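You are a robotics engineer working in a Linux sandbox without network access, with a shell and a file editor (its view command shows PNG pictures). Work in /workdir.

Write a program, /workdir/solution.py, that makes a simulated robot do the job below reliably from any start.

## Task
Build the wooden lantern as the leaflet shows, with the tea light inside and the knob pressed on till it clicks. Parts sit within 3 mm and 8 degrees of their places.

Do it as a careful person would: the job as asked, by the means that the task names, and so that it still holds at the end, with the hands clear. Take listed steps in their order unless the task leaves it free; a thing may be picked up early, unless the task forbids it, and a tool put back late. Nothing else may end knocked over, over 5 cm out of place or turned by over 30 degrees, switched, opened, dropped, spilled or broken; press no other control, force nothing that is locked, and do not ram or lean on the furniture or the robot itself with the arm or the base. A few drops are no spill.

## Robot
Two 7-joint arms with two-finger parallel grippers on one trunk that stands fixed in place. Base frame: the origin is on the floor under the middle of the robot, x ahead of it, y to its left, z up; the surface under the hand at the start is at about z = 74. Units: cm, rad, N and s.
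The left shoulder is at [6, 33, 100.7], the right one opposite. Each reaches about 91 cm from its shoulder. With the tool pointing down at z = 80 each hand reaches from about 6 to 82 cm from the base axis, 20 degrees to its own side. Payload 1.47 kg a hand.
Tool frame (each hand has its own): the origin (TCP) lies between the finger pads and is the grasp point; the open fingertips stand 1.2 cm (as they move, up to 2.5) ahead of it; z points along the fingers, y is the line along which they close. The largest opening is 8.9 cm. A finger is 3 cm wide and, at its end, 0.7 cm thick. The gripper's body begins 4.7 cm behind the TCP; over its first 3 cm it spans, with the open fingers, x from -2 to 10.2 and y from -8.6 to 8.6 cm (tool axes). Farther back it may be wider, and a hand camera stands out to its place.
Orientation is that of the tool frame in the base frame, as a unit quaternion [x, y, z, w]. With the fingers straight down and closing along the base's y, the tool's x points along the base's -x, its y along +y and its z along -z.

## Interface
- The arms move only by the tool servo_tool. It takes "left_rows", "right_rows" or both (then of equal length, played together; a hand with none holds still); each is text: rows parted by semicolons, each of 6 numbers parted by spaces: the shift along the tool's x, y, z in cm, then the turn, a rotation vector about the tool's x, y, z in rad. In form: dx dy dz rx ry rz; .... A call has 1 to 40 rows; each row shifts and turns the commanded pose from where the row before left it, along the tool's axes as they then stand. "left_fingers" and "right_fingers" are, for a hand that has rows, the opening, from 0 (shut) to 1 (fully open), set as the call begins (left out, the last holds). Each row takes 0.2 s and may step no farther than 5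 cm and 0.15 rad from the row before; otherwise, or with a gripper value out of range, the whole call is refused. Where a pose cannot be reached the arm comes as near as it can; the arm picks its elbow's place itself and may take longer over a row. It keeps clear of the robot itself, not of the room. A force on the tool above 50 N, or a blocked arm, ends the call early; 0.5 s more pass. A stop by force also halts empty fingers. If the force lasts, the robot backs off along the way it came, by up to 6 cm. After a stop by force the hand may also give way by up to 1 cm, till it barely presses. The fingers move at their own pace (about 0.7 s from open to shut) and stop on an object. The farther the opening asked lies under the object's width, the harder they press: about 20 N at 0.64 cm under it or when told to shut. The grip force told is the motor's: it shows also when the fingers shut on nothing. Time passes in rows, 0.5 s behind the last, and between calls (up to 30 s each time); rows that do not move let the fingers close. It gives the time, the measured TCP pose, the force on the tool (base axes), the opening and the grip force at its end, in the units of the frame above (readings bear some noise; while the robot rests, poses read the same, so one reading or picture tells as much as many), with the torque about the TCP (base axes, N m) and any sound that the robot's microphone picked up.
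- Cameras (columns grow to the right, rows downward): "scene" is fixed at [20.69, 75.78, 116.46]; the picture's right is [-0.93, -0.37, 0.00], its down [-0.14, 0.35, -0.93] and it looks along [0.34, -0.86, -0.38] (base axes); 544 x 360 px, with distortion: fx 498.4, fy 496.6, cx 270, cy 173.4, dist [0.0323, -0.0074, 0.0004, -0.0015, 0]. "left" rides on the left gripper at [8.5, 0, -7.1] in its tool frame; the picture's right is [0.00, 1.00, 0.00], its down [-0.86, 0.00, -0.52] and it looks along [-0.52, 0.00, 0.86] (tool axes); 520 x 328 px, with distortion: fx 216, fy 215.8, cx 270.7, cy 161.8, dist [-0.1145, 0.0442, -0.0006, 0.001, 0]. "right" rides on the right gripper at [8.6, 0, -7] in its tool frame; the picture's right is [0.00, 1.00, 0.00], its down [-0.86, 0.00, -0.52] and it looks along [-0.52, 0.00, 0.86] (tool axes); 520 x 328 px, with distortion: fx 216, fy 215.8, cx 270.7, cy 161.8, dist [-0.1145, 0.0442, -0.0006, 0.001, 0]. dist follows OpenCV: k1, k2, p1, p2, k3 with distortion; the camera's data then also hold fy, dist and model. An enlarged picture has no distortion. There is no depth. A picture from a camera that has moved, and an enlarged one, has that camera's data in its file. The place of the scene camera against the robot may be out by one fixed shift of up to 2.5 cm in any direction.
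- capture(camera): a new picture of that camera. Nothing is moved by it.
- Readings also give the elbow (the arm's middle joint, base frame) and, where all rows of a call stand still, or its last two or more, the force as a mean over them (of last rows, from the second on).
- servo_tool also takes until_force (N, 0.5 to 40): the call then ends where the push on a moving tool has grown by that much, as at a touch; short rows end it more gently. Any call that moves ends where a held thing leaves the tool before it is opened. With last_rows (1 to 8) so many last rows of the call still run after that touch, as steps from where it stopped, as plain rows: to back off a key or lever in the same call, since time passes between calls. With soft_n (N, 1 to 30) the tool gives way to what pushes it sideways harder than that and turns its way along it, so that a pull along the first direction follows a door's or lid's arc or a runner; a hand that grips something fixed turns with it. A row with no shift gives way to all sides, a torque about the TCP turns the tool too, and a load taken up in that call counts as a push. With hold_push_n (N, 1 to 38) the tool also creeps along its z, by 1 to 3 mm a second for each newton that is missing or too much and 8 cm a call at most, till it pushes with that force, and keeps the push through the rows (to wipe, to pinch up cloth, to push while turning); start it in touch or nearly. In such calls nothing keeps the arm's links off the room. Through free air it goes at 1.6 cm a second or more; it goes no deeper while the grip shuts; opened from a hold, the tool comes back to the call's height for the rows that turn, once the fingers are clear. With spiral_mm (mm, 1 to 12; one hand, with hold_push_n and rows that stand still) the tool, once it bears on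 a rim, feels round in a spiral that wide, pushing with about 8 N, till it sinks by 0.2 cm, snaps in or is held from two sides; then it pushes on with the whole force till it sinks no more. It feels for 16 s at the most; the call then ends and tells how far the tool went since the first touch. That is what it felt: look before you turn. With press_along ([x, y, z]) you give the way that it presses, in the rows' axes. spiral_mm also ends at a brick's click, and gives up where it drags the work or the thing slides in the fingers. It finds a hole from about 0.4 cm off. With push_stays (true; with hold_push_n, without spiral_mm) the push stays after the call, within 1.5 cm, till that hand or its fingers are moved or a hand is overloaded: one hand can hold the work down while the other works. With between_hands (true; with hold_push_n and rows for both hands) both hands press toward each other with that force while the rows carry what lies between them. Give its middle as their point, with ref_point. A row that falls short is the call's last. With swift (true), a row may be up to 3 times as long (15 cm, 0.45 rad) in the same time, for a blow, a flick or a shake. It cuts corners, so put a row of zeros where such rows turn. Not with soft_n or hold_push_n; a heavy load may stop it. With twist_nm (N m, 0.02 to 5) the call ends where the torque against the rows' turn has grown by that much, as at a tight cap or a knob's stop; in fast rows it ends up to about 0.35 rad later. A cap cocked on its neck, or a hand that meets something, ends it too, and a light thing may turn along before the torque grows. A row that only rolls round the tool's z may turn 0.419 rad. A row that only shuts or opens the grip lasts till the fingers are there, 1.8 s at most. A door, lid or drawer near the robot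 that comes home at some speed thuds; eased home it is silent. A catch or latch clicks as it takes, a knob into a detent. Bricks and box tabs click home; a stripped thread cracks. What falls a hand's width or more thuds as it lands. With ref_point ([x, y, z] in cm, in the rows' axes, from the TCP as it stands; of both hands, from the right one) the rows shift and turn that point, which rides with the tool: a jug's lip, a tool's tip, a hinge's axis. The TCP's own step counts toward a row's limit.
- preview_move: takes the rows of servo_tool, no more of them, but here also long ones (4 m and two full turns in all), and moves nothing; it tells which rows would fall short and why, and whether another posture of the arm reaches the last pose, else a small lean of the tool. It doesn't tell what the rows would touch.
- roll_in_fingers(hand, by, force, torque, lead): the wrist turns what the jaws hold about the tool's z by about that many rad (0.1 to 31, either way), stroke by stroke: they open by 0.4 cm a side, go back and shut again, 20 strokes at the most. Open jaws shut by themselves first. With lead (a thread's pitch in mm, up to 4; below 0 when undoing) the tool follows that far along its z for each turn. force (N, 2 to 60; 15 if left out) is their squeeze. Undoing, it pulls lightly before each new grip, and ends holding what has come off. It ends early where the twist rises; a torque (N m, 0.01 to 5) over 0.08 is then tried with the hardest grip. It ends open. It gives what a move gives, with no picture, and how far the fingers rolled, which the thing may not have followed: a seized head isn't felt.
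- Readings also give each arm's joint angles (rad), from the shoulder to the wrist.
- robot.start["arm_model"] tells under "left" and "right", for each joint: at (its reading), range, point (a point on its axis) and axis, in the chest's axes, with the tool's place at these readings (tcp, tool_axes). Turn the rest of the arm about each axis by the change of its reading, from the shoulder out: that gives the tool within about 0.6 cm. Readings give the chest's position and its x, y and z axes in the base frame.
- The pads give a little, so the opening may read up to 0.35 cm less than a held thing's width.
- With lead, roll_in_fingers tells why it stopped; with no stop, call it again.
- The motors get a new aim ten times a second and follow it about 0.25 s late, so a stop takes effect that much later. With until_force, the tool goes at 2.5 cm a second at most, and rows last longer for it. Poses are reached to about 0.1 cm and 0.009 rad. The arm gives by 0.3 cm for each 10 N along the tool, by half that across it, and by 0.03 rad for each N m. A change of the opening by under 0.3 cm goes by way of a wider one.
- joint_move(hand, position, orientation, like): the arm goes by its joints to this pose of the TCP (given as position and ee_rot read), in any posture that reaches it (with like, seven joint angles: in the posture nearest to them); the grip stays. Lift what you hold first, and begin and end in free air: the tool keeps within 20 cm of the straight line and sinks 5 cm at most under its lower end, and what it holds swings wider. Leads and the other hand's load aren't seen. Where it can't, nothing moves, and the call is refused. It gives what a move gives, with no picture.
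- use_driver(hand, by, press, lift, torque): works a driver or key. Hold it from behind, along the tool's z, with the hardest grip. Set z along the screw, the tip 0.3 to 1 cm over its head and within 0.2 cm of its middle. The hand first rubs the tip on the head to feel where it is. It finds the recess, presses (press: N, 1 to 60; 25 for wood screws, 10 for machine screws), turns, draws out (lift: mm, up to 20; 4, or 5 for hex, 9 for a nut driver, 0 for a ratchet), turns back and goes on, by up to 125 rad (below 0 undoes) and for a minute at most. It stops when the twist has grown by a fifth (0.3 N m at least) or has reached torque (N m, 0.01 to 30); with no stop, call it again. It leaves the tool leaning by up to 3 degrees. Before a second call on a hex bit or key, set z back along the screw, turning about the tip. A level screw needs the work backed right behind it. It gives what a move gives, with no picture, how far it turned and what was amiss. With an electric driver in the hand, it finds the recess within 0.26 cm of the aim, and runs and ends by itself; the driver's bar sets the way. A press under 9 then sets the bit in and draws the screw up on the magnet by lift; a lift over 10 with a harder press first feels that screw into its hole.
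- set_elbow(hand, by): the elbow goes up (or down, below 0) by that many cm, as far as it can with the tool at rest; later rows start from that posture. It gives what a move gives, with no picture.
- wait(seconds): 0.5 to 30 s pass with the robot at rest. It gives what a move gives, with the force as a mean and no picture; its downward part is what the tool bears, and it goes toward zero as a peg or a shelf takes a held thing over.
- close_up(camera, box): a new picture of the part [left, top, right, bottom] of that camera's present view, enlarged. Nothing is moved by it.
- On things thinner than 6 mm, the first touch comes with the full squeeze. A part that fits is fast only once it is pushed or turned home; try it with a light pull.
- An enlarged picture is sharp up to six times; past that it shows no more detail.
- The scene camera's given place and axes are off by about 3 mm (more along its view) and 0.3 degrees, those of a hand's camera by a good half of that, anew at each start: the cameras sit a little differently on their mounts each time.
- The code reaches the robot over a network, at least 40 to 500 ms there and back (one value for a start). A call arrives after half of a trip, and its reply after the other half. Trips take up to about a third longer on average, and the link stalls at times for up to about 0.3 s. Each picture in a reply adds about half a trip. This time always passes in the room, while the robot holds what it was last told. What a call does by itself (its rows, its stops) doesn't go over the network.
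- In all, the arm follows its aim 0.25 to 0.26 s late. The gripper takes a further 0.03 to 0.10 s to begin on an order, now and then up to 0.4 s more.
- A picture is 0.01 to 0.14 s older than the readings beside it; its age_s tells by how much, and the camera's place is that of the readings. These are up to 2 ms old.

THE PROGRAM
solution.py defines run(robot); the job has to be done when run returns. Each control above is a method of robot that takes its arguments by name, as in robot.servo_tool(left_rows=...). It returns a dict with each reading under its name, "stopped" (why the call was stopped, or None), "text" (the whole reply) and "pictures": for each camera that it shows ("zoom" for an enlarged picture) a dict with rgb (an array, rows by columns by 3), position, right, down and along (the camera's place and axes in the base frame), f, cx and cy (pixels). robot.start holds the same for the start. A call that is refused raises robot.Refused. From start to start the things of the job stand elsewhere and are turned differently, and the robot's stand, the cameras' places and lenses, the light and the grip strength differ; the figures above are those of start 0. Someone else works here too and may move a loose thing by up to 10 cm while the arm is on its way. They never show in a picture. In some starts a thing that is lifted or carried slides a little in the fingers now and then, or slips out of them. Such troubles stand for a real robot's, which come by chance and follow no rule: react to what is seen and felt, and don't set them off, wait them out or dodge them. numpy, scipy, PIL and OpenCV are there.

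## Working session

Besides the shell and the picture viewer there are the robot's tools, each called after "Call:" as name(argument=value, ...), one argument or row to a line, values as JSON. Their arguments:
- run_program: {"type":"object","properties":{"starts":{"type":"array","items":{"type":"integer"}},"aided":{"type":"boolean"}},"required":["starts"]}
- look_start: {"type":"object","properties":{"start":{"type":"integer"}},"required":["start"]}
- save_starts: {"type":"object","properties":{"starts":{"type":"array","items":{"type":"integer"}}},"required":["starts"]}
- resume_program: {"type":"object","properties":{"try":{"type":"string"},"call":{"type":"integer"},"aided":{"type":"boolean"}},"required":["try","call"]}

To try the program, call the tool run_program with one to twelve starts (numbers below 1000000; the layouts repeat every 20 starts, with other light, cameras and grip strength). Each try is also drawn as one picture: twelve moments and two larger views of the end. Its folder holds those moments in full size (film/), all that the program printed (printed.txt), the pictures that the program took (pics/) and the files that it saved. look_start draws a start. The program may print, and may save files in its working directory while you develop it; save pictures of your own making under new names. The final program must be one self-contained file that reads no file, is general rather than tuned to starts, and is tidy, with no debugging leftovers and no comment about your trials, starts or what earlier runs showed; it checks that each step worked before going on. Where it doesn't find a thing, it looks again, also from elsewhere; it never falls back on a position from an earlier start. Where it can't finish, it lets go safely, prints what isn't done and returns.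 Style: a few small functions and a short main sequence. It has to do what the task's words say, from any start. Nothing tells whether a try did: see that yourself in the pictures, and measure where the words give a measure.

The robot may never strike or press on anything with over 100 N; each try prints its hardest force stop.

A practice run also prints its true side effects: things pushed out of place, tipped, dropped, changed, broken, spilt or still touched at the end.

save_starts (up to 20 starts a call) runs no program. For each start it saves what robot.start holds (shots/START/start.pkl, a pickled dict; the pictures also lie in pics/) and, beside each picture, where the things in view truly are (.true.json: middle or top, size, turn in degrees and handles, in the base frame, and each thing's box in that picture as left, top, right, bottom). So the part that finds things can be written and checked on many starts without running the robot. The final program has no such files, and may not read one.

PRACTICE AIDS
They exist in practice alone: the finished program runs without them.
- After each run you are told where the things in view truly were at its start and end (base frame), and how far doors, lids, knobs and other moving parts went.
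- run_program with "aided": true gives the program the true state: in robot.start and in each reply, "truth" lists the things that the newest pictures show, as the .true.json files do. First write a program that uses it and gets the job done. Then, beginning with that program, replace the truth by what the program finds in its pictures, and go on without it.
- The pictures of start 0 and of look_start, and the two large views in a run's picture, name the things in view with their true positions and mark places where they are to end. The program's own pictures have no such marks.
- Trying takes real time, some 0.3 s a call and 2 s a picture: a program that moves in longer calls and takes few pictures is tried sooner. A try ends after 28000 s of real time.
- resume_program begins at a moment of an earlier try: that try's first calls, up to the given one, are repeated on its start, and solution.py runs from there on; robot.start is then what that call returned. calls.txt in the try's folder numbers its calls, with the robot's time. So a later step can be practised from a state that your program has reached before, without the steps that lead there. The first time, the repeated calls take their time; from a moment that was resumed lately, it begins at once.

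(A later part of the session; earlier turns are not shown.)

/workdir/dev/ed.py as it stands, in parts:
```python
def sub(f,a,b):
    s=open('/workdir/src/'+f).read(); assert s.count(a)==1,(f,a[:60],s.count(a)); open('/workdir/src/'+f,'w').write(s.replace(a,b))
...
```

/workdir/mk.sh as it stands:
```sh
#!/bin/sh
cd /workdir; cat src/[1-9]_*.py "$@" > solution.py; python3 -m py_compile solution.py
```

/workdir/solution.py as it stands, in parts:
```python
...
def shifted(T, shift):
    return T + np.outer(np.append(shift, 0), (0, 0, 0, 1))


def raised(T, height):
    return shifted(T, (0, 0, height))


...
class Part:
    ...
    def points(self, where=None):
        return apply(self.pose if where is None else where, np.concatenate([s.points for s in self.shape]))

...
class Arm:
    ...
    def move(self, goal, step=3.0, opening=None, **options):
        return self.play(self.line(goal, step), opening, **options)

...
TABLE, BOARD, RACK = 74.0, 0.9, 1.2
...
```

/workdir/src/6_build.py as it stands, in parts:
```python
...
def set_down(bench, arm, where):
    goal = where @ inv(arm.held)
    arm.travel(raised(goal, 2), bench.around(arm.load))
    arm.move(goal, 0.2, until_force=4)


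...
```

```bash
cd /workdir && cat src/4_bench* src/5_plan*
```

```text
# ---------------------------------------------------------------- finding things

TABLE, BOARD, RACK = 74.0, 0.9, 1.2
SURVEY = {'right': [(60, -38), (45, -12)], 'left': [(65, 2), (48, 27)]}
MAP_LEVELS = {'base': [1.8], 'roof': [1.2], 'frame': [1.0], 'tea light': [1.4], 'knob': [1.0],
              'post': [3.0, 6.0, 9.0, 11.3], 'panel': [10.2]}
RACKED = {'post': [pose((x, 0, RACK)) for x in (-7.5, -2.5, 2.5, 7.5)],
          'panel': [pose((x, 0, 0)) @ spin(90) for x in (-6, -2, 2, 6)]}
RACKS = {'post': box('wood', (-9.5, 9.5), (-1.8, 1.8), (0, RACK)),
         'panel': box('wood', (-7.6, 7.6), (-4.9, 4.9), (0, RACK))}
LEAFLET = Solid('white', [(x, y, z) for y in (-22.5, 22.5) for x, z in ((-1.5, 0), (12, 27), (19, 0))])
ROUGH = (0.8, 0.8, 0.5, 0.15, 0.15, 0.15)
FLAT = (0.3, 0.3, 0.03, 0.002, 0.002, 0.04)
LOOKALIKES = {'base': [spin(90), spin(180), spin(270)], 'post': [spin(30), spin(60)], 'panel': [spin(180, 1)],
              'tea light': [pose((0, 0, -2)) @ spin(180, 1)],
              'knob': [spin(180, 1)] + [spin(a) @ spin(b, 1) for a in range(0, 360, 60) for b in (45, 90, 135)]}
NEARBY = [pose((x, y, 0)) @ spin(yaw) for x in (0, -2, 2) for y in (0, -2, 2) for yaw in (0, -18, 18)]


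class Bench:
    """The two arms, and what is known of the things before them."""

    def __init__(self, robot):
        self.robot, self.arms = robot, [Arm(robot, 'right'), Arm(robot, 'left')]
        self.fixtures = [box('', (15, 120), (-80, 80), (TABLE - 9, TABLE))]
        self.arm, self.parts, self.lantern, self.board = self.arms[0], [], None, None
        self.standpoints = itertools.cycle([(0, 0), (3, -6), (-3, 6)])

    def around(self, *but):
        return self.fixtures + [s for part in self.parts if part not in but for s in part.solids()]

    def use(self, arm):
        """Get the other arm out of this one's way."""
        park(self.arms[1 - self.arms.index(arm)], self.around())
        self.arm = arm
        return arm

    def arm_for(self, point):
        """Choose the arm that is to look at a place."""
        def bother(arm):
            x, y, _ = point - arm.shoulder
            across = -arm.sign * np.degrees(np.arctan2(y, x))
            return max(abs(np.hypot(x, y) - 43) - 13, 0) + max(across - 40, 0) / 2 + 4 * (arm is not self.arm)

        return self.use(min(self.arms, key=bother))

    def survey(self):
        """Pictures of the whole bench from above, each time from somewhere else."""
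        views, (ahead, aside) = [], next(self.standpoints)
        for arm in self.arms:
            for x, y in SURVEY[self.use(arm).side]:
                arm.travel(looking_at((x + ahead, y + aside, TABLE), 43, 180, 8), self.around(), OPEN)
                views.append(arm.view())
        return views


def find_first(views, name, shape, yaws, taken=()):
    """The likeliest pose of an upright shape on the board."""
    where = spot(views, shape, TABLE + BOARD + np.array(MAP_LEVELS[name]), yaws, taken)
    if where is None:
        raise Trouble(f'no {name} is to be seen')
    return raised(where, TABLE + BOARD)


def find_rack(bench, views, kind):
    """Enter a rack and its four parts. Gives the rack's pose."""
    shape = [s.moved(T) for T in RACKED[kind] for s in SHAPES[kind]]
    rack = Part('rack', find_first(views, kind, shape, range(-45, 50, 5)), shape + [RACKS[kind]])
    where = fit(views, rack, rack.pose, FLAT, [])[0]
    bench.parts += [Part(kind, where @ T) for T in RACKED[kind]]
    bench.fixtures.append(RACKS[kind].moved(where))
    return where


def map_bench(bench):
    """Take a survey, and enter all parts, the board and the leaflet roughly."""
    views, bench.parts, bench.fixtures = bench.survey(), [], bench.fixtures[:1]
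    find_rack(bench, views, 'panel')
    bench.board = find_rack(bench, views, 'post') @ pose((-4, -29.5, 0))
    bench.fixtures.append(box('', (-15, 15), (-36, 36), (-BOARD, 0)).moved(bench.board))
    foot = spot(views, [box('white', (-1, 1), (-21, 21), (0, 1))], [TABLE + 1], range(-25, 30, 5))
    if foot is not None:
        bench.fixtures.append(LEAFLET.moved(raised(foot, TABLE)))
    for kind in ('base', 'roof', 'frame', 'tea light', 'knob'):
        yaws = range(0, 5 if kind in ROUND else 90, 5)
        bench.parts.append(Part(kind, find_first(views, kind, SHAPES[kind], yaws, bench.around()[len(bench.fixtures):])))
    bench.lantern = next(part for part in bench.parts if part.kind == 'base')


def calibrate_on_base(bench, arm):
    base, views = bench.lantern, []
    for yaw, tilt, aside in ((90, 40, 0), (130, 5, 28), (180, 40, 0), (230, 5, -28), (270, 35, 0), (180, 0, 0)):
        look(arm, apply(base.pose, (0, 0, BASE_TOP)), 25, bench.around(), yaw * arm.sign, tilt, aside)
        views.append(arm.view(base.points()))
    where, score = calibrate(arm, views, base, bench.around(base))
    if score < 0.55:
        arm.mount_error = np.eye(4)
        raise Trouble('the base was not where the survey showed it')
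    base.pose = where


def prepare(bench):
    """Learn where things lie, and how the cameras sit on the hands."""
    for _ in range(4):
        try:
            map_bench(bench)
            for arm in reversed(bench.arms):
                calibrate_on_base(bench, bench.use(arm))
            return
        except (Trouble, bench.robot.Refused) as trouble:
            print('Looking again:', trouble)
    raise Trouble('the kit could not be made out')


def framing(part, margin=1.0):
    """Points that a picture of the part should hold."""
    points = part.points()
    return list(itertools.product(*zip(points.min(axis=0) - margin, points.max(axis=0) + margin)))


def lookalikes(part, where):
    """The pose, and others in which the part has nearly the same outline."""
    return [where] + [where @ part.tipped(turn) for turn in LOOKALIKES.get(part.kind, [])]


def levelled(bench, part, where):
    """The pose made exact, if the part lies about flat on the table or the board."""
    if part.kind in ROUND:
        where = where @ spin(np.degrees(np.arctan2(where[2, 1], where[2, 0])))
    axis = where[:3, abs(where[2, :3]).argmax()]
    lean = np.cross(axis * np.sign(axis[2]), (0, 0, 1))
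    flat = where @ part.tipped(pose(turn=lean @ where[:3, :3]))
    sunk = headroom(part.points(raised(flat, -1)), bench.fixtures, 0) - 1
    return raised(flat, sunk) if norm(lean) * np.ptp(part.points(), axis=0).max() < 0.4 and abs(sunk) < 0.35 else where


def examine(bench, part):
    """Fit the part's pose to two close pictures. Tells whether the part is there."""
    views, point = [], np.append(part.middle()[:2], (part.middle()[2] + part.points()[:, 2].max()) / 2)
    arm, others = bench.arm_for(point), bench.around(part)
    for yaw, tilt in ((90 * arm.sign, 35), (180, 15)):
        look(arm, point, 22, bench.around(), yaw, tilt)
        views.append(arm.view(framing(part)))
    guesses = {'knob': lookalikes(part, part.pose), 'base': part.pose @ NEARBY}.get(part.kind, [part.pose])
    where, score = max((fit(views, part, T, ROUGH, others, spans=WIDE) for T in guesses), key=lambda f: f[1])
    if score < 0.6:
        return False
    part.pose = levelled(bench, part, where)
    if part is not bench.lantern and norm((part.middle() - bench.lantern.middle())[:2]) < 6:
        where, score = fit(views, bench.lantern, bench.lantern.pose, FLAT, bench.around(bench.lantern))
        if score > 0.6:
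            bench.lantern.pose = where
    return True


def identify(views, part, others, near):
    """The pose, in any attitude, that best explains what the pictures show of the part near a place."""
    clues, guesses = Clues(views, part, others), []
    places = RANDOM.uniform((-17, -17, TABLE), (17, 17, TABLE + 20), (150000, 3)) + np.append(near[:2], 0)
    for axes, count in (((1, 1, 1), 6), ((0, 0, 1), 2)):
        distinct = []
        for T in clues.tumble(places, axes):
            if all(norm(part.middle(T) - part.middle(U)) + 3 * norm((T - U)[:3, 2]) > 1.5 for U in distinct):
                distinct.append(T)
        guesses += distinct[:count]
    spans = WIDE if part.kind in ('base', 'frame', 'roof') else FINE
    poses, scores = zip(*[fit(views, part, T, ROUGH, others, spans=spans) for G in guesses for T in lookalikes(part, G)])
    merits = np.add(scores, 2 * clues.rate(poses)) + [0.05 * T[2, 2] for T in poses]
    return poses[merits.argmax()], scores[merits.argmax()]


def search(bench, part, near):
    """Look for the part from all around a place. Tells whether it was found."""
    arm, others, views = bench.arm_for(near), bench.around(part), []
    for yaw, tilt in ((70, 35), (140, 20), (220, 20), (290, 35)):
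        look(arm, (*near[:2], TABLE + 3), 32, others, yaw * arm.sign, tilt)
        views.append(arm.view())
    where, score = identify(views, part, others, near)
    if score > 0.4:
        part.pose = where
    return score > 0.4 and examine(bench, part)


def stray_places(bench, part):
    """Places on the whole bench that show the part's colour with no known thing to account for it."""
    clues, grid, places = Clues(bench.survey(), part, bench.around(part)), GRID[::2, ::2], []
    layers = [clues.backing(np.dstack([grid, np.full(grid.shape[:2], TABLE + z)])) for z in (0.3, 1.2, 2.5, 5)]
    strength = cv2.GaussianBlur(np.max(layers, axis=0), (0, 0), 1.2)
    for _ in range(4):
        nearness = strength - norm(grid - part.middle()[:2], axis=2) / 100
        cell = np.unravel_index(np.where(strength > 0.2, nearness, -9).argmax(), strength.shape)
        if strength[cell] > 0.2:
            places.append(np.append(grid[cell], TABLE))
            strength[norm(grid - grid[cell], axis=2) < 12] = 0
    return places


def locate(bench, part):
    """Measure where the part is; if it is not where it should be, search near there and then everywhere."""
    last = part.pose
    if examine(bench, part) or search(bench, part, part.middle()):
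        return
    part.pose = last
    if not any(search(bench, part, place) for place in stray_places(bench, part)):
        part.pose = last
        raise Stuck(f'the {part.kind} is not to be found')


# ---------------------------------------------------------------- choosing grasps

# A pinch is a frame in the part, closed along its y; sides shift the pads across it. Turn is the step of the part's
# symmetry, floor the lowest that the fingers may reach on the upright part, entry how deep the part goes into its
# seat, releases are the heights over the seat at which it may be let go, and press is the force that seats it.
Pinch = collections.namedtuple('Pinch', 'frame width cost')
Handling = collections.namedtuple('Handling', 'pinches turn floor entry press sides releases', defaults=[(0,), (0,)])
HANDLING = {
    'tea light': Handling([Pinch(pose((0, 0, 1.35)), 3.8, 0)], 20, 0.95, RECESS, 2),
    'post': Handling([Pinch(pose((0, 0, z)), 1.8, cost) for z, cost in ((8.9, 0), (7.1, 6), (5.2, 12))],
                     90, 0, TENON, 7, (0, -0.8, 0.8)),
    'panel': Handling([Pinch(pose((0, 0, 9.15)), 0.4, 0)]
                      + [Pinch(pose((x, 0, z)), 0.4, 10) for x in (-2.6, 2.6) for z in (1.2, 5.2, 9.15)]
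                      + [Pinch(pose((0, 0, z)) @ spin(90), 7.3, cost) for z, cost in ((9.2, 8), (7.4, 9), (5.2, 12), (1.5, 15))],
                      180, 0, POST, 3, (0, -0.8, 0.8), (0, 3, 4.5)),
    'frame': Handling([Pinch(pose((0, y, 0.6)), 3.0, 0) for y in (-4.3, 4.3)]
                      + [Pinch(pose((0, 4.8, 0.6)) @ spin(90, 0), FRAME, 20)], 90, 0.18, TENON, 7),
    'roof': Handling([Pinch(pose((0, 0, 4.55)), 3.0, 0)]
                     + [Pinch(pose((0, 5.2, 1.4)) @ spin(turn, 0), 1.35, 40) for turn in (90, -90)], 90, 3.8, EAVE, 4),
    'knob': Handling([Pinch(pose((0, 0, 1.4)), 2.48, 0)], 20, 0.25, 1.0, 32),
}
# The attitudes in which a part may be set down. From a slanting one it sinks flat as the fingers leave.
UPRIGHT, LYING, SLANTING = np.eye(4), [spin(90, 1), spin(-90, 1)], spin(45, 0)
RESTS = {'tea light': [UPRIGHT] + LYING, 'knob': [UPRIGHT] + LYING, 'post': LYING,
         'panel': [spin(90, 0), spin(-90, 0)] + [SLANTING @ spin(angle, 1) for angle in range(0, 360, 90)],
         'frame': [UPRIGHT, SLANTING], 'roof': [UPRIGHT, SLANTING]}
SPARE, DEPTH, STEEPEST = 2.0, 1.3, 0.42
REGRIP, SINKING, DRAGGING, DEAREST = 25, 90, 230, 700
PADS = np.array(list(itertools.product(np.linspace(-1.8, 1.8, 15), (-1, 1), np.linspace(-4.5, 0, 16))))
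PRESS = Pinch(None, 0, 0)
Target = collections.namedtuple('Target', 'cost pose floor seat')
Plan = collections.namedtuple('Plan', 'cost arm pinch grasp source target')
Choice = collections.namedtuple('Choice', 'cost ways')


def symmetries(part):
    """Turns after which the part is as before."""
    ends = (0, 180) if part.kind in REVERSIBLE else (0,)
    return [part.tipped(spin(yaw) @ spin(end, 1)) for end in ends for yaw in range(0, 360, HANDLING[part.kind].turn)]


def backward(tool):
    """The way out from a grasp that keeps the part between the open fingers, for 1 cm of height."""
    way = (0, 0, 1) - tool[2, 1] * tool[:3, 1]
    return way / way[2]


def kept_above(floor, where, grasp, width):
    """The grasp, drawn back as far as the fingers need to stay above the floor with the part at that pose."""
    tool = where @ grasp
    lowest = tool[2] @ (0, 0, fingertip(width), 1) - abs(tool[2, :2]) @ (1.55, width / 2 + 0.75)
    return shifted(grasp, max(floor - lowest, 0) * backward(tool) @ where[:3, :3])


def looseness(pinch, grasp):
    """Cost of a grasp whose pads cover the pinch only with their rim."""
    x, _, z = (pinch.frame[:3, 3] - grasp[:3, 3]) @ grasp[:3, :3]
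    outside = max(abs(x) - 1.55, z - fingertip(pinch.width))
    return 25 * max(outside + 0.5, 0) ** 2 + 1000 * (outside > 0.12)


def awkwardness(arm, tool):
    """Cost of a tool pose for its lean, and for the strain on the arm there and on the way out."""
    lean = np.degrees(np.arccos(min(-tool[2, 2], 1)))
    return (lean / 20 + (lean / 25) ** 2 + 15 * abs(tool[2, 1]) + abs(arm.posture(tool).roll) / 90
            + arm.strain(tool) + arm.strain(shifted(tool, 8 * backward(tool))))


def nearness(tool, opening, corners):
    """How near the corners come to the hand."""
    return distances(apply(inv(tool), corners), gripper(opening)).min()


def crowding(arm, tool, width, obstacles, own):
    """Cost of how near the hand comes to other things, and its palm to the part's own points, on the way to a pose."""
    opening = min(width + SPARE, OPEN)
    points, way = arm.body(tool, opening), backward(tool)
    ahead = (points - tool[:3, 3]) @ tool[:3, 2]
    shut = apply(tool, [(1.55 * x, y * width / 2, fingertip(width)) for x, y in CORNERS])
    between = apply(tool, PADS * (1, max(width / 2 - 0.3, 0), 1) + (0, 0, fingertip(width)))
    tips, corners = np.r_[points[ahead > -1], shut], np.concatenate([s.points for s in obstacles])
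    body = distances(points[ahead <= -1], obstacles).min()
    gaps = [distances(tips, obstacles).min(), distances(tips + way, obstacles).min(), body, body,
            distances(points + 5 * way, obstacles).min(), nearness(tool, opening, np.r_[corners, corners - 2 * way]),
            distances(apply(inv(tool), np.r_[own, own - 4 * way]), gripper(opening)[6:]).min()]
    cost = np.maximum((0, 0.8, 0.6, 2, 2, 0.35, 0.7) - np.array(gaps), 0) ** 2 @ (3000, 30, 500, 8, 10, 1200, 400)
    return cost + 500 * (distances(between, [s for s in obstacles if s.colour not in ('', 'wood')]).min() < -0.05)


def cheapest(options, complete, limit):
    """The option that costs least once it is completed, or None. Completing never lowers an option's cost."""
    best = None
    for option in sorted(options, key=lambda option: option.cost):
        if option.cost < limit and (option := complete(option, limit)) and option.cost < limit:
            best, limit = option, option.cost
    return best


class Planner:
    """Weighs the ways to bring one part to its seat, as things stand."""

    def __init__(self, bench, part, seat):
        self.bench, self.part, self.handling = bench, part, HANDLING[part.kind]
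        self.obstacles, self.skin, self.known = bench.around(part), skin(part.shape, 1.0), {}
        self.seats = []
        for yaw, short in itertools.product(range(0, 360, self.handling.turn), self.handling.releases):
            where = raised(bench.lantern.pose @ seat @ spin(yaw), short)
            self.seats.append(Target(3 * short, where, where[2, 3] + self.handling.floor, seat @ spin(yaw)))

    def risk(self, way, where):
        """Cost of crowding, and of having failed before, with the part at that pose."""
        tool = where @ way.grasp
        key = (way.arm, way.pinch.width, tool.round(2).tobytes())
            apart = [norm(screw(inv(T) @ tool) / (3, 3, 3, 0.4, 0.4, 0.4)) for arm, T in self.part.failures if arm is way.arm]
            self.known[key] = (crowding(way.arm, tool, way.pinch.width, self.obstacles, apply(where, self.skin))
                               + 80 * np.exp(-np.square(apart)).sum())

    def holds(self, where, pinches, sides):
        """For each grasp, the ways to take the part with it from where it lies."""
        floor = max(self.part.points(where)[:, 2].min(), TABLE)
        sources = [where @ T for T in symmetries(self.part)]
        for arm, pinch, lean, side in itertools.product(self.bench.arms, pinches, np.arange(-180, 180, 7.5), sides):
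            plain = pinch.frame @ pointing_down((0, 0, 0), 0, lean) @ pose((side, 0, DEPTH - fingertip(pinch.width)))
            grasps = [(T, kept_above(floor, T, plain, pinch.width)) for T in sources if (T @ plain)[2, 2] < -STEEPEST]
            cost = pinch.cost + 8 * abs(side) + 3 * (arm is not self.bench.arm)
            ways = [Plan(cost + awkwardness(arm, T @ grasp), arm, pinch, grasp, T, None)
                    for T, grasp in grasps if looseness(pinch, grasp) < 100]
            if ways:
                yield Choice(min(way.cost for way in ways), ways)

    def easiest(self, where, targets, pinches, sides=(0,), onward=lambda target: 0):
        """The plan that costs least, all told, to bring the part from that pose to one of the targets."""
        def at_source(way, limit):
            return way._replace(cost=way.cost + self.risk(way, way.source))

        def at_target(way, limit):
            cost = way.cost + awkwardness(way.arm, way.target.pose @ way.grasp)
            cost += self.risk(way, way.target.pose) if cost < limit else 0
            return way._replace(cost=cost + (onward(way.target) if cost < limit else 0))

        def complete(choice, limit):
            ends = [t for t in targets if (t.pose @ choice.ways[0].grasp)[2, 2] < -STEEPEST]
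            way = ends and cheapest(choice.ways, at_source, limit - min(t.cost for t in ends))
            grasps = [(t, kept_above(t.floor, t.pose, way.grasp, way.pinch.width)) for t in ends if way]
            return cheapest([way._replace(cost=way.cost + t.cost + looseness(way.pinch, grasp), grasp=grasp, target=t)
                             for t, grasp in grasps], at_target, limit)

        return cheapest(self.holds(where, pinches, sides), complete, DEAREST)

    def direct(self, where, pinches, sides=(0,)):
        """The easiest plan straight to the seat. A round part goes in better once it has been stood upright."""
        tilt = np.degrees(np.arccos(np.clip(where[2, 2], -1, 1))) * (self.part.kind in ROUND)
        return self.easiest(where, [t._replace(cost=t.cost + tilt) for t in self.seats], pinches, sides)

    def free_places(self):
        """Places on the board with room around them, some way apart."""
        things = self.obstacles + [square('', [(5.8, 0), (5.8, 18)]).moved(self.bench.lantern.pose)]
        spots = apply(self.bench.board, list(itertools.product(range(-10, 11, 2), range(-31, 32, 2), [0])))
        low, high = (np.min([s.distance(spots + (0, 0, z)) for s in things if s.high[2] > spots[0, 2] + z], axis=0)
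                     for z in (0.5, 5))
        room, places = 2 * np.minimum(low, 8) + np.minimum(high, 14), []
        while len(places) < 7 and room.max() > 0:
            places.append(pose(spots[room.argmax()]))
            room[norm(spots - spots[room.argmax()], axis=1) < 9] = 0
        return places

    def rests(self):
        """Targets on the board from which the part could be taken anew."""
        kind, targets = self.part.kind, []
        for place, yaw, attitude in itertools.product(self.free_places(), range(0, 360, 45), RESTS[kind]):
            turn, gap = spin(yaw) @ attitude, 0.7 if kind == 'panel' else 0.15
            where = place @ pose((*-self.part.middle(turn)[:2], gap - self.part.points(turn)[:, 2].min())) @ turn
            if distances(apply(raised(where, 0.7 - gap), self.skin), self.obstacles).min() > 0.6:
                floor = place[2, 3] + 0.1 + self.handling.floor * (attitude is UPRIGHT)
                targets.append(Target(REGRIP + SINKING * (abs(turn[2]).max() < 0.9), where, floor, None))
        return targets

    def detour(self):
        """The easiest plan to set the part down, counting what is then left to do."""
        outlook = {}

        def onward(rest):
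            if rest.cost > REGRIP:
                return 0
            where = raised(rest.pose, self.bench.board[2, 3] - self.part.points(rest.pose)[:, 2].min())
            key = np.r_[self.part.middle(where), where[:3, 2]].round(1).tobytes()
            if key not in outlook:
                outlook[key] = self.direct(where, [pinch for pinch in self.handling.pinches if pinch.cost < 9])
            return outlook[key].cost if outlook[key] else DRAGGING

        return self.easiest(self.part.pose, self.rests(), self.handling.pinches, self.handling.sides, onward)

    def way_out(self):
        """The part's pose a little way off toward open space, or None where it is hemmed in."""
        points = apply(self.part.pose, self.skin)
        things = [s for s in self.obstacles if s.high[2] > points[:, 2].min() + 0.4]

        def gaps(shift):
            return [distances(points + share * shift, things).min() for share in (0, 0.15, 0.3, 0.6, 1)]

        shifts = [apply(spin(yaw), (6, 0, 0)) for yaw in range(0, 360, 15)]
        shift = max(shifts, key=lambda s: sum(gaps(s)) - 0.2 * abs(self.part.middle()[0] + s[0] - 48))
        return shifted(self.part.pose, shift) if min(gaps(shift)) > gaps(shift)[0] - 0.1 else None

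    def drag(self):
        """The easiest plan to press the fingertips on the part and draw it toward open space."""
        where, end, ways = self.part.pose, self.way_out(), []
        if end is None:
            return None
        spots = [self.part.middle()] + [(self.part.middle() + 2 * point) / 3 for point in self.part.points()[:12]]
        for spot, yaw, lean in itertools.product(spots, range(0, 360, 30), (0, 25)):
            tool = pointing_down(spot, yaw, lean) @ pose((0, 0, -fingertip(SPARE)))
            tool = raised(tool, headroom(apply(tool, hand_skin(SPARE)), self.part.solids(), 0))
            cost = DRAGGING + 5 * (tool[2, 3] - TABLE) + norm((spot - self.part.middle())[:2])
            ways += [Plan(cost + awkwardness(arm, tool), arm, PRESS, inv(where) @ tool, where, Target(0, end, 0, None))
                     for arm in self.bench.arms]
        return cheapest(ways, lambda way, _: way._replace(cost=way.cost + self.risk(way, where) + self.risk(way, end)), DEAREST)

    def plan(self):
        best = self.direct(self.part.pose, self.handling.pinches, self.handling.sides)
        for other, least in ((self.detour, REGRIP + 20), (self.drag, DRAGGING)):
            if not best or best.cost > least:
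                best = min(filter(None, (best, other())), key=lambda way: way.cost, default=None)
        if not best:
            raise Stuck(f'there is no way to take the {self.part.kind} where it lies')
        return best
```

```bash
cd /workdir && cat src/6_build*; cat dev/hook.py dev/drop.py dev/fn.sh
```

```text
# ---------------------------------------------------------------- taking and seating

IN_HAND = (0.15, 0.1, 0.15, 0.004, 0.03, 0.004)
SLIDES = list(itertools.product((0, 0.8, 1.6), (0, 10, -10, 20, -20)))
NUDGES = [(0, 0), (0, 0), (0, 0.08), (0, -0.08), (0.13, 0), (-0.13, 0), (0, 0.16), (0, -0.16), (0.25, 0), (-0.25, 0)]


def height_over(bench, part, seat):
    """How high the part stands over its seat; None where it is not in line with it."""
    offset = inv(bench.lantern.pose @ seat) @ part.pose
    x, y, height = part.middle(offset) - part.centre
    upright = abs(offset[2, 2]) if part.kind in REVERSIBLE else offset[2, 2]
    return height if np.hypot(x, y) < 0.3 and upright > np.cos(np.radians(7)) else None


def take(bench, part, way):
    """Look once more at the part from just above it, and grip it.

    Where that look disagrees twice with the same closer examination, the part is taken to be hidden from there.
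    """
    arm, width, part.pose, goal = way.arm, way.pinch.width, way.source, way.source @ way.grasp
    above = part.points()[:, 2].max() + 4.3 - goal[2, 3]
    arm.travel(shifted(goal, above * backward(goal)), bench.around(), min(width + SPARE, OPEN))
    where, score = fit([arm.view(framing(part))], part, part.pose, FLAT, bench.around(part))
    if score > 0.5:
        part.pose, goal = where, where @ way.grasp
    elif norm(part.middle() - part.doubted_at) > 0.5:
        part.doubted_at = part.middle()
        raise Trouble(f'the {part.kind} is not where it was')
    if arm.move(goal, 0.5, until_force=5) and norm((arm.pose - goal)[:3, 3]) > 0.25:
        raise Trouble(f'the fingers met something on their way to the {part.kind}')
    arm.settle(goal, (0, 0, 0), (0.08, 0.08, 0.06))
    arm.grip(max(width - 1.3, 0))
    if abs(arm.opening - width) > min(0.35, 0.6 * width):
        raise Trouble(f'the fingers did not close on the {part.kind}')
    arm.load, arm.held, arm.width = part, inv(way.grasp), arm.opening


def lift(arm):
    if arm.move(shifted(arm.aim, 2 * backward(arm.aim)), 0.3, until_force=12):
        raise Trouble(f'the {arm.load.kind} is caught')


def take_aim(bench, arm):
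    """Measure how the load sits in the fingers and where the lantern stands; step back if the load hides it."""
    part, lantern, pads = arm.load, bench.lantern, arm.pose @ pose((0, 0, 1.2))
    views, best = [arm.view(np.r_[framing(part, 1.5), framing(lantern)])], 0.45
    found = None
    for sunk, turn in SLIDES:
        guess = raised(pads @ spin(turn, 1) @ inv(pads) @ part.pose, -sunk)
        where, score = fit(views, part, guess, IN_HAND, bench.around(part), pads)
        if score > best:
            found, best = where, score + 0.08
        if best > 0.85:
            break
    if found is None:
        raise Trouble(f'the {part.kind} is not in the fingers as it was')
    part.pose, arm.held = found, inv(arm.pose) @ found
    where, score = fit(views, lantern, lantern.pose, FLAT, bench.around(lantern))
    if score < 0.5:
        hover = arm.aim
        arm.travel(shifted(hover, (*-5 * hover[:2, 0], 3)), bench.around(part))
        where, score = fit([arm.view(framing(lantern))], lantern, lantern.pose, FLAT, bench.around(lantern))
        if score < 0.5:
            raise LanternMoved('the lantern is not where it was')
        arm.travel(hover, bench.around(part))
    lantern.pose = where


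def enter(bench, arm, seat):
    """Feel the load into the mouth of its seat. Gives the tool's pose for the load being home."""
    entry, obstacles = HANDLING[arm.load.kind].entry, bench.around(arm.load)
    arm.travel(raised(bench.lantern.pose @ seat @ inv(arm.held), entry + 1.8), obstacles)
    for x, y in NUDGES:
        take_aim(bench, arm)
        goal = bench.lantern.pose @ seat @ pose((x, y, 0)) @ inv(arm.held)
        arm.move(raised(goal, entry + 1), 0.6, until_force=6)
        arm.settle(raised(goal, entry + 0.25), arm.held[:3, 3], (0.05, 0.05, 0.2))
        arm.move(raised(goal, max(entry - 0.9, 0)), 0.1, until_force=5)
        if arm.pose[2, 3] - goal[2, 3] < entry - 0.35:
            return goal
        arm.glide(arm.line(raised(goal, entry + 1.8), 0.6))
    raise Trouble(f'the {arm.load.kind} does not go into its seat')


def lower(arm, goal):
    """Go down to a pose, and on after a light touch."""
    for _ in range(4):
        if not arm.move(goal, 0.4, until_force=8):
            return


def press_home(arm, goal):
    """Push the load down until it bears on its seat; the knob, until it clicks."""
    if arm.aim[2, 3] - goal[2, 3] > 0.5:
        lower(arm, raised(goal, 0.3))
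    for depth in np.arange(0.4, 3, 0.3):
        stopped = arm.move(raised(goal, -depth), 0.12, until_force=35)
        if stopped or arm.read('wrist_force')[2] > HANDLING[arm.load.kind].press or 'snap' in arm.heard:
            break
    arm.move(raised(goal, arm.pose[2, 3] - goal[2, 3]), 0.3)


def seat_load(bench, arm, target):
    """Bring the load into its seat. One that is in the seat's mouth already is only pushed on."""
    home, height = bench.lantern.pose @ target.seat, height_over(bench, arm.load, target.seat)
    short = target.pose[2, 3] - home[2, 3]
    if height is not None and height < HANDLING[arm.load.kind].entry - 0.2:
        goal = raised(arm.aim, -height)
    else:
        lift(arm)
        goal = enter(bench, arm, target.seat)
    if short > 1:
        lower(arm, raised(goal, short))
    else:
        press_home(arm, goal)


def set_down(bench, arm, where):
    goal = where @ inv(arm.held)
    arm.travel(raised(goal, 2), bench.around(arm.load))
    arm.move(goal, 0.2, until_force=4)


def let_go(arm):
    """Open the fingers, and draw them back."""
    arm.load = None
    arm.grip(min(arm.opening + 1.2, OPEN))
    arm.glide(arm.line(arm.within_reach(shifted(arm.aim, 5 * backward(arm.aim))), 1.0))


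def drag(bench, arm, way):
    """Press the fingertips on a part, and draw it along."""
    start = way.source @ way.grasp
    arm.travel(shifted(start, 3 * backward(start)), bench.around(), SPARE)
    arm.move(shifted(start, -0.5 * backward(start)), 0.3, until_force=2)
    arm.move(shifted(arm.aim, (way.target.pose - way.source)[:3, 3]), 0.4, hold_push_n=3)
    arm.aim = arm.pose


def transfer(bench, part, way):
    """Carry out a plan. If it fails, note at which end, and put back a part that is still in the fingers."""
    arm, source = bench.use(way.arm), way.source
    try:
        if way.pinch is PRESS:
            drag(bench, arm, way)
            part.pose = way.target.pose
            part.failures.append((arm, way.source @ way.grasp))
            return
        take(bench, part, way)
        source = part.pose
        if way.target.seat is None:
            lift(arm)
            set_down(bench, arm, way.target.pose)
        else:
            seat_load(bench, arm, way.target)
            part.pose = bench.lantern.pose @ way.target.seat
    except (Trouble, arm.robot.Refused):
        part.failures.append((arm, (way.target.pose if arm.load else way.source) @ way.grasp))
        if arm.load:
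            set_down(bench, arm, source)
        raise
    finally:
        let_go(arm)


# ---------------------------------------------------------------- the job

def make_room(bench, seat):
    """Set the knob aside while it is easy to reach, if the lantern is going to stand in the way of it."""
    knob = next(part for part in bench.parts if part.kind == 'knob')
    for _ in range(4):
        try:
            locate(bench, knob)
            way = norm(knob.middle() - bench.lantern.middle()) < 14 and Planner(bench, knob, seat).detour()
            if not way:
                return
            transfer(bench, knob, way)
        except (Trouble, bench.robot.Refused) as trouble:
            print('Trying again:', trouble)


def is_home(bench, part, seat):
    height = height_over(bench, part, seat)
    return height is not None and height < 0.25 and (part.kind != 'knob' or any('snap' in a.heard for a in bench.arms))


def install(bench, kind, seat):
    """Bring a part of that kind to its seat, and make sure that it is there. One that is hard to take waits its turn."""
    def next_part():
        return min((p for p in bench.parts if p.kind == kind), key=lambda p: (p.put_off, p.pose[0, 3]))

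    part, patience, last_trouble = next_part(), 20, None
    while patience > 0:
        patience -= 1
        try:
            if isinstance(last_trouble, LanternMoved):
                locate(bench, bench.lantern)
            last_trouble = None
            locate(bench, part)
            if is_home(bench, part, seat):
                bench.parts.remove(part)
                bench.lantern.shape += part.solids(seat)
                return
            transfer(bench, part, Planner(bench, part, seat).plan())
        except (Trouble, bench.robot.Refused) as trouble:
            print('Trying again:', trouble)
            last_trouble = trouble
            if isinstance(trouble, Stuck):
                part.put_off += 1
                part, patience = next_part(), patience - 4
    raise Trouble(f'the {kind} could not be put in')


def steps(lantern):
    """The leaflet's steps as (kind, seat on the base), with the far seats first."""
    def far_first(seats):
        return sorted(seats, key=lambda T: -norm((lantern.pose @ T)[:2, 3] - (0, 33)))

    deck = BASE_TOP + POST
    return ([('tea light', pose((0, 0, BASE_TOP - RECESS)))]
            + [('post', T) for T in far_first(pose((x, y, BASE_TOP)) for x, y in HOLES)]
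            + [('panel', T) for T in far_first(spin(yaw) @ pose((0, PITCH, BASE_TOP)) for yaw in range(0, 360, 90))]
            + [('frame', pose((0, 0, deck))), ('roof', pose((0, 0, deck + FRAME - EAVE))),
               ('knob', pose((0, 0, deck + FRAME - EAVE + BLOCK)))])


def run(robot):
    bench = Bench(robot)
    try:
        prepare(bench)
        make_room(bench, dict(steps(bench.lantern))['knob'])
        for kind, seat in steps(bench.lantern):
            install(bench, kind, seat)
        print('The lantern is built.')
    except (Trouble, robot.Refused) as trouble:
        left = [part.kind for part in bench.parts if part is not bench.lantern]
        print(f'Not done: {trouble}. Not in place:', ', '.join(left) or 'all parts')
    for arm in bench.arms:
        with contextlib.suppress(Trouble, robot.Refused):
            park(arm, bench.around())


# ======== dev hooks
import builtins, pickle, time, traceback, sys
np.set_printoptions(precision=2, suppress=True, linewidth=200)
_trace = open('trace.txt', 'w'); _log = open('log.txt', 'w'); _G = dict(t=0, truth={}, n=0, t0=time.time())
def log(*a): builtins.print(f"[{_G['t']:.0f}]", *a, file=_log, flush=True)
def print(*a): log('PRINT', *a)
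class _Robot:
    def __init__(s, r): s.r = r; s.start = r.start; s.Refused = r.Refused
    def __getattr__(s, name):
        def call(**k):
            try: r = getattr(s.r, name)(**k)
            except s.Refused as e: log('  REFUSED', name, str(e)[:300]); raise
            _G['n'] += 1; _G['t'] = r.get('time_s', _G['t'])
            if r.get('truth'): _G['truth'] = r['truth']
            f = sys._getframe(1); names = []
            while f and len(names) < 3:
                if f.f_code.co_name not in ('call', 'play', 'move', 'glide', '_play'): names.append(f.f_code.co_name)
                f = f.f_back
            h = k.get('hand') or ('left' if 'left_rows' in k else 'right' if 'right_rows' in k else None)
            if r.get('stopped'): log('  stop', _G['n'], '/'.join(names), r[h + '_position'], r[h + '_wrist_force'], r['stopped'][:150])
            if h: builtins.print(_G['n'], _G['t'], name[:5], h[0], '/'.join(names), r[h + '_position'], 'F', r[h + '_wrist_force'], 'w', r[h + '_gripper_width'], r[h + '_grip_force'], 'q', np.array(r[h + '_joint angles']), 'e', np.array(r[h + '_elbow']).round(), file=_trace, flush=True)
            if r.get('heard'): log('  SOUND', r['heard'], _G['n'], '/'.join(names))
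            return r
        return call
_fits = open('fits.pkl', 'wb')
def _dump(v):
    p = dict(v.picture); p['rgb'] = cv2.imencode('.jpg', p['rgb'], [1, 95, cv2.IMWRITE_JPEG_SAMPLING_FACTOR, cv2.IMWRITE_JPEG_SAMPLING_FACTOR_444])[1]
    return dict(side=v.arm.side, picture=p, tool=v.arm.pose, hand=_raw(v.hand), mount=v.arm.mount_error)
def _raw(ss): return [(s.colour, s.points.astype(np.float32), s.planes.astype(np.float32)) for s in ss]
def _near(part, where):
    T = [t for t in _G['truth'] if part.kind in t['name'] and 'centre' in t]
    if not T: return T, ''
    c = apply(where, part.centre); t = min(T, key=lambda t: norm(c - t['centre']))
    return T, f"err {c - t['centre']} tyaw {t['yaw']} ttilt {t['tilt']}"
_fit = fit; _pend = []
def _flush():
    if not _pend: return
    name, n, views, part, guess, slack, others, a, k, where, score = max(_pend, key=lambda p: p[-1] + 0.08 * (p is _pend[0] and p[0] == 'take_aim'))
    first = _pend[0]; d = np.r_[part.middle(where) - part.middle(first[4]), screw(where @ inv(first[4]))[3:]]; _G['f'] = _G.get('f', -1) + 1; T, e = _near(part, where)
    log(f" fit#{_G['f']} call {n} {name} {part.kind.split()[0]} {views[-1].arm.side[0]} s={score:.2f} d={d[:3]} {np.degrees(d[3:]).round(1)} at {part.middle(where)} tilt {np.degrees(np.arccos(np.clip(where[2, 2], -1, 1))):.0f} {e}" + (f' of {len(_pend)} first {first[-1]:.2f}' if len(_pend) > 1 else ''))
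    pickle.dump(dict(name=name, kind=part.kind, views=[_dump(v) for v in views], shape=_raw(part.shape), guess=first[4], slack=slack, others=_raw(others), where=where, truth=T, a=a, k=k), _fits); _fits.flush(); _pend.clear()
def fit(views, part, guess, slack, others, *a, **k):
    if _pend and (_pend[0][2] is not views or _pend[0][3] is not part): _flush()
    where, score = _fit(views, part, guess, slack, others, *a, **k); f = sys._getframe(1)
    while f.f_code.co_name[0] == '<': f = f.f_back
    _pend.append((f.f_code.co_name, _G['n'], views, part, guess, slack, others, a, k, where, score))
    return where, score
_call = Arm.call
def _armcall(self, *a, **k): _flush(); return _call(self, *a, **k)
_armcall.__code__ = _armcall.__code__.replace(co_name='call'); Arm.call = _armcall
_identify = identify
def identify(views, part, others, near):
    t = time.process_time(); w, s = _identify(views, part, others, near); _flush()
    log(f'identify {part.kind} near {np.array(near)} s={s:.2f} at {part.middle(w)} z {w[:3, 2]} {_near(part, w)[1]} cpu {time.process_time() - t:.0f}'); return w, s
_transfer = transfer
def transfer(bench, part, w):
    _flush(); _G['bench'] = bench
    if w:
        f = lambda T: f"{T[:3, 3].round().astype(int)} yaw {heading(T)[0]:.0f} lean {-np.degrees((spin(-heading(T)[0])[:3, :3] @ heading(T)[1])[1]):.0f} {np.round(w.arm.posture(T)[1:]).astype(int)}"
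        log(f"plan {part.kind} {w.arm.side[0]} w{w.pinch.width} cost {w.cost:.0f} {'seat' if w.target.seat is not None else 'rest'} pick {f(w.source @ w.grasp)} put {f(w.target.pose @ w.grasp)} call {_G['n']}")
    pickle.dump(dict(n=_G['n'], fixtures=_raw(bench.fixtures), board=bench.board, parts=[(p.kind, p.pose, _raw(p.shape) if p is bench.lantern else None) for p in bench.parts], index=bench.parts.index(part), mounts=[a.mount_error for a in bench.arms]), _states); _states.flush()
    return _transfer(bench, part, w)
_states = open('states.pkl', 'wb')
_calibrate = calibrate
def calibrate(arm, *a):
    r = _calibrate(arm, *a); log('calibrate', arm.side, r[0][:3, 3], round(r[1], 2), screw(arm.mount_error) * [1, 1, 1, 57, 57, 57]); return r
_run = run
def run(robot):
    try: _run(_Robot(robot))
    except Exception: _flush(); log(traceback.format_exc()[-900:]); builtins.print(traceback.format_exc()[-200:])
    _flush(); log('end real', round(time.time() - _G['t0']), 'cpu', round(time.process_time()))


# ======== dev: let go of things on purpose, to exercise the recovery
_P = {'tea light': 0.1, 'post': 0.12, 'panel': 0.5, 'frame': 0.3, 'roof': 0.5, 'knob': 0.2}
_glide = Arm.glide
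def glide(self, poses, opening=None):
    if '_R' not in _G: _G['_R'] = np.random.default_rng(int(self.robot.start['pictures']['scene']['rgb'].sum()))
    R = _G['_R']
    if self.load and sys._getframe(1).f_code.co_name == 'cross' and len(poses) > 4 and not hasattr(self.load, 'dropped'):
        self.load.dropped = 1
        if R.random() < _P[self.load.kind]:
            path = np.cumsum([0] + [norm(a[:3, 3] - b[:3, 3]) for a, b in zip(poses, poses[1:])])
            k = max(1, min(int(np.searchsorted(path, R.uniform(0.1, 0.95) * path[-1])), len(poses) - 2))
            _glide(self, poses[:k]); load, self.load = self.load, None
            self.play(poses[k:k + 2], min(self.opening + 0.8, OPEN)); self.load = load
            log('DROP', load.kind, load.middle(self.pose @ self.held))
            self.play([self.aim], 0)
            return _glide(self, poses[k + 2:] or [self.aim])
    _glide(self, poses, opening)
Arm.glide = glide
_install = install
def install(bench, kind, seat):
    try: _install(bench, kind, seat)
    except Trouble as t: log('FAILED', kind); raise
t(){ awk -v a=$2 -v b=$3 '$2>=a && $2<=b' /workdir/runs/$1/trace.txt | sed 's/ \+/ /g; s/F \[[^]]*\]//; s/\[ /[/g; s/\/transfer//g; s/ servo / /' | cut -c1-170; echo; }
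tf(){ awk -v a=$2 -v b=$3 '$2>=a && $2<=b' /workdir/runs/$1/trace.txt | sed 's/ \+/ /g; s/ q \[.*//; s/\[ /[/g; s/\/transfer//g; s/ servo / /' | cut -c1-170; echo; }
g(){ awk -F'[][]' -v a=$2 -v b=$3 '$2+0>=a && $2+0<=b' /workdir/runs/$1/log.txt | sed 's/ \+/ /g; s/\[ /[/g; s/the force on the tool changed by as much as was asked.*/FORCE/' | cut -c1-175; echo; }
```

```bash
cd /workdir && cat dev/ed.py && cat dev/sum.py dev/drops.py && python3 - <<'E'
import sys; sys.path.insert(0,'dev')
from ed import *
sub('src/6_build.py', '''def let_go(arm):''', '''def put_back(bench, arm, where):
    """Set the load down where it was; failing that, lower it until it bears on something."""
    for _ in range(2):
        with contextlib.suppress(Trouble, arm.robot.Refused):
            return arm.load and set_down(bench, arm, where)
    if arm.load:
        arm.move(raised(arm.aim, TABLE - arm.load.points()[:, 2].min()), 0.4, until_force=4)


def let_go(arm):''')
sub('src/6_build.py', '''        if arm.load:
            set_down(bench, arm, source)
        raise''', '''        put_back(bench, arm, source)
        raise''')
E
./mk.sh dev/hook.py; grep -n "put_back" solution.py
```

```text
def sub(f,a,b):
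    s=open('/workdir/src/'+f).read(); assert s.count(a)==1,(f,a[:60],s.count(a)); open('/workdir/src/'+f,'w').write(s.replace(a,b))
def between(f,a,b,new):
    s=open('/workdir/src/'+f).read(); i=s.index(a); j=s.index(b,i+1) if b else len(s); open('/workdir/src/'+f,'w').write(s[:i]+new+s[j:])
import sys,re,glob,numpy as np
for d in sys.argv[1:]:
    print('==',d.split('/')[-1])
    for l in open(d+'/log.txt'):
        l=l.rstrip(); show=False
        m=re.search(r'call \d+ (\w+) (\w+) . s=([\d.]+) d=\[(.*?)\] \[(.*?)\]',l)
        if m:
            sc=float(m[3]); dd=np.array(m[4].split(),float); rr=np.array(m[5].split(),float)
            if m[1] in('find_rack','identify') or (m[1]=='examine' and m[2]=='base'): continue
            show=sc<0.62 or (m[1] in('take_aim','take') and (abs(dd).max()>(0.45 if m[2]=='base' else 0.25) or abs(rr).max()>2.5)) or (m[1]=='examine' and abs(dd).max()>1.5)
        elif 'plan ' in l: show=float(re.search(r'cost ([\d.]+)',l)[1])>30
        elif 'calibrate' in l: show=float(re.search(r'\] ([\d.]+) \[',l)[1])<0.7
        elif l.startswith('['): show=not re.search('snap',l) and not re.search(r'stop \d+ (enter|press_home|lower)',l)
        elif 'rror' in l or 'Trouble' in l: show=True
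        if show: print(re.sub(r' +',' ',l).replace('[ ','[').replace('; the commanded pose',' |').split(' |')[0].replace('the force on the tool changed by as much as was asked','FORCE').replace('stopped in row','row')[:185])
# outcome of every drop: truth after it, plans and troubles until the next part
import sys,re,itertools
for d in sys.argv[1:]:
    print('==',d.split('/')[-1]); out=[]; on=False; prev=None
    for l in open(d+'/log.txt'):
        l=re.sub(r' +',' ',l.rstrip()).replace('[ ','[').replace(' ]',']'); t=l.split(']')[0][1:]
        if 'DROP' in l or 'left the tool' in l: out.append('\n '+t+' '+(l.split('] ',1)[1] if 'DROP' in l else 'SLIP')); on=3
        elif not on: continue
        elif ' identify ' in l and 'near' in l:
            m=re.search(r's=([\d.]+) at (\[.*?\]) z (\[.*?\])(?: err (\[.*?\]) tyaw \S+ ttilt (\d+))?',l)
            e=max(abs(float(x)) for x in m[4][1:-1].split()) if m[4] else -1
            out.append(f"id s{m[1]} {[round(float(x)) for x in m[2][1:-1].split()]} e{e:.1f} t{m[5]}".replace(', ',','))
        elif ' plan ' in l:
            m=re.search(r'plan (\w+).* (.) w(\S+) cost (\d+) (\w+)',l)
            if int(m[4])<13 and m[5]=='seat': on-=1
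            if on: out.append(f"{m[1][:3]}:{m[2]}{m[3]}/{m[4]}{m[5][0]}")
        elif 'PRINT' in l and 'slipped' not in l: out.append(' '.join(l.split(': ',1)[-1].replace('the ','').split()[:5])[:28].upper())
        elif 'FAILED' in l: out.append('**FAILED**')
    s=[]
    for k,g in itertools.groupby(out): n=len(list(g)); s.append(k+(f' x{n}' if n>1 else ''))
    for line in ' | '.join(s).split('\n')[1:]: print(line[:420])Traceback (most recent call last):
  File "<stdin>", line 3, in <module>
  File "/workdir/dev/ed.py", line 2, in sub
    s=open('/workdir/src/'+f).read(); assert s.count(a)==1,(f,a[:60],s.count(a)); open('/workdir/src/'+f,'w').write(s.replace(a,b))
      ~~~~^^^^^^^^^^^^^^^^^^^
FileNotFoundError: [Errno 2] No such file or directory: '/workdir/src/src/6_build.py'
```

```bash
cd /workdir && python3 - <<'E'
import sys; sys.path.insert(0,'dev')
from ed import *
sub('6_build.py', '''def let_go(arm):''', '''def put_back(bench, arm, where):
    """Set the load down where it was; failing that, lower it until it bears on something."""
    for _ in range(2):
        with contextlib.suppress(Trouble, arm.robot.Refused):
            return arm.load and set_down(bench, arm, where)
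    if arm.load:
        arm.move(raised(arm.aim, TABLE - arm.load.points()[:, 2].min()), 0.4, until_force=4)


def let_go(arm):''')
sub('6_build.py', '''        if arm.load:
            set_down(bench, arm, source)
        raise''', '''        put_back(bench, arm, source)
        raise''')
sub('6_build.py', '''            part.pose = way.target.pose
            part.failures''', '''            part.pose = shifted(way.source, 0.6 * (way.target.pose - way.source)[:3, 3])
            part.failures''')
E
./mk.sh dev/hook.py; grep -n "put_back" solution.py
```

```text
1291:def put_back(bench, arm, where):
1335:        put_back(bench, arm, source)
```

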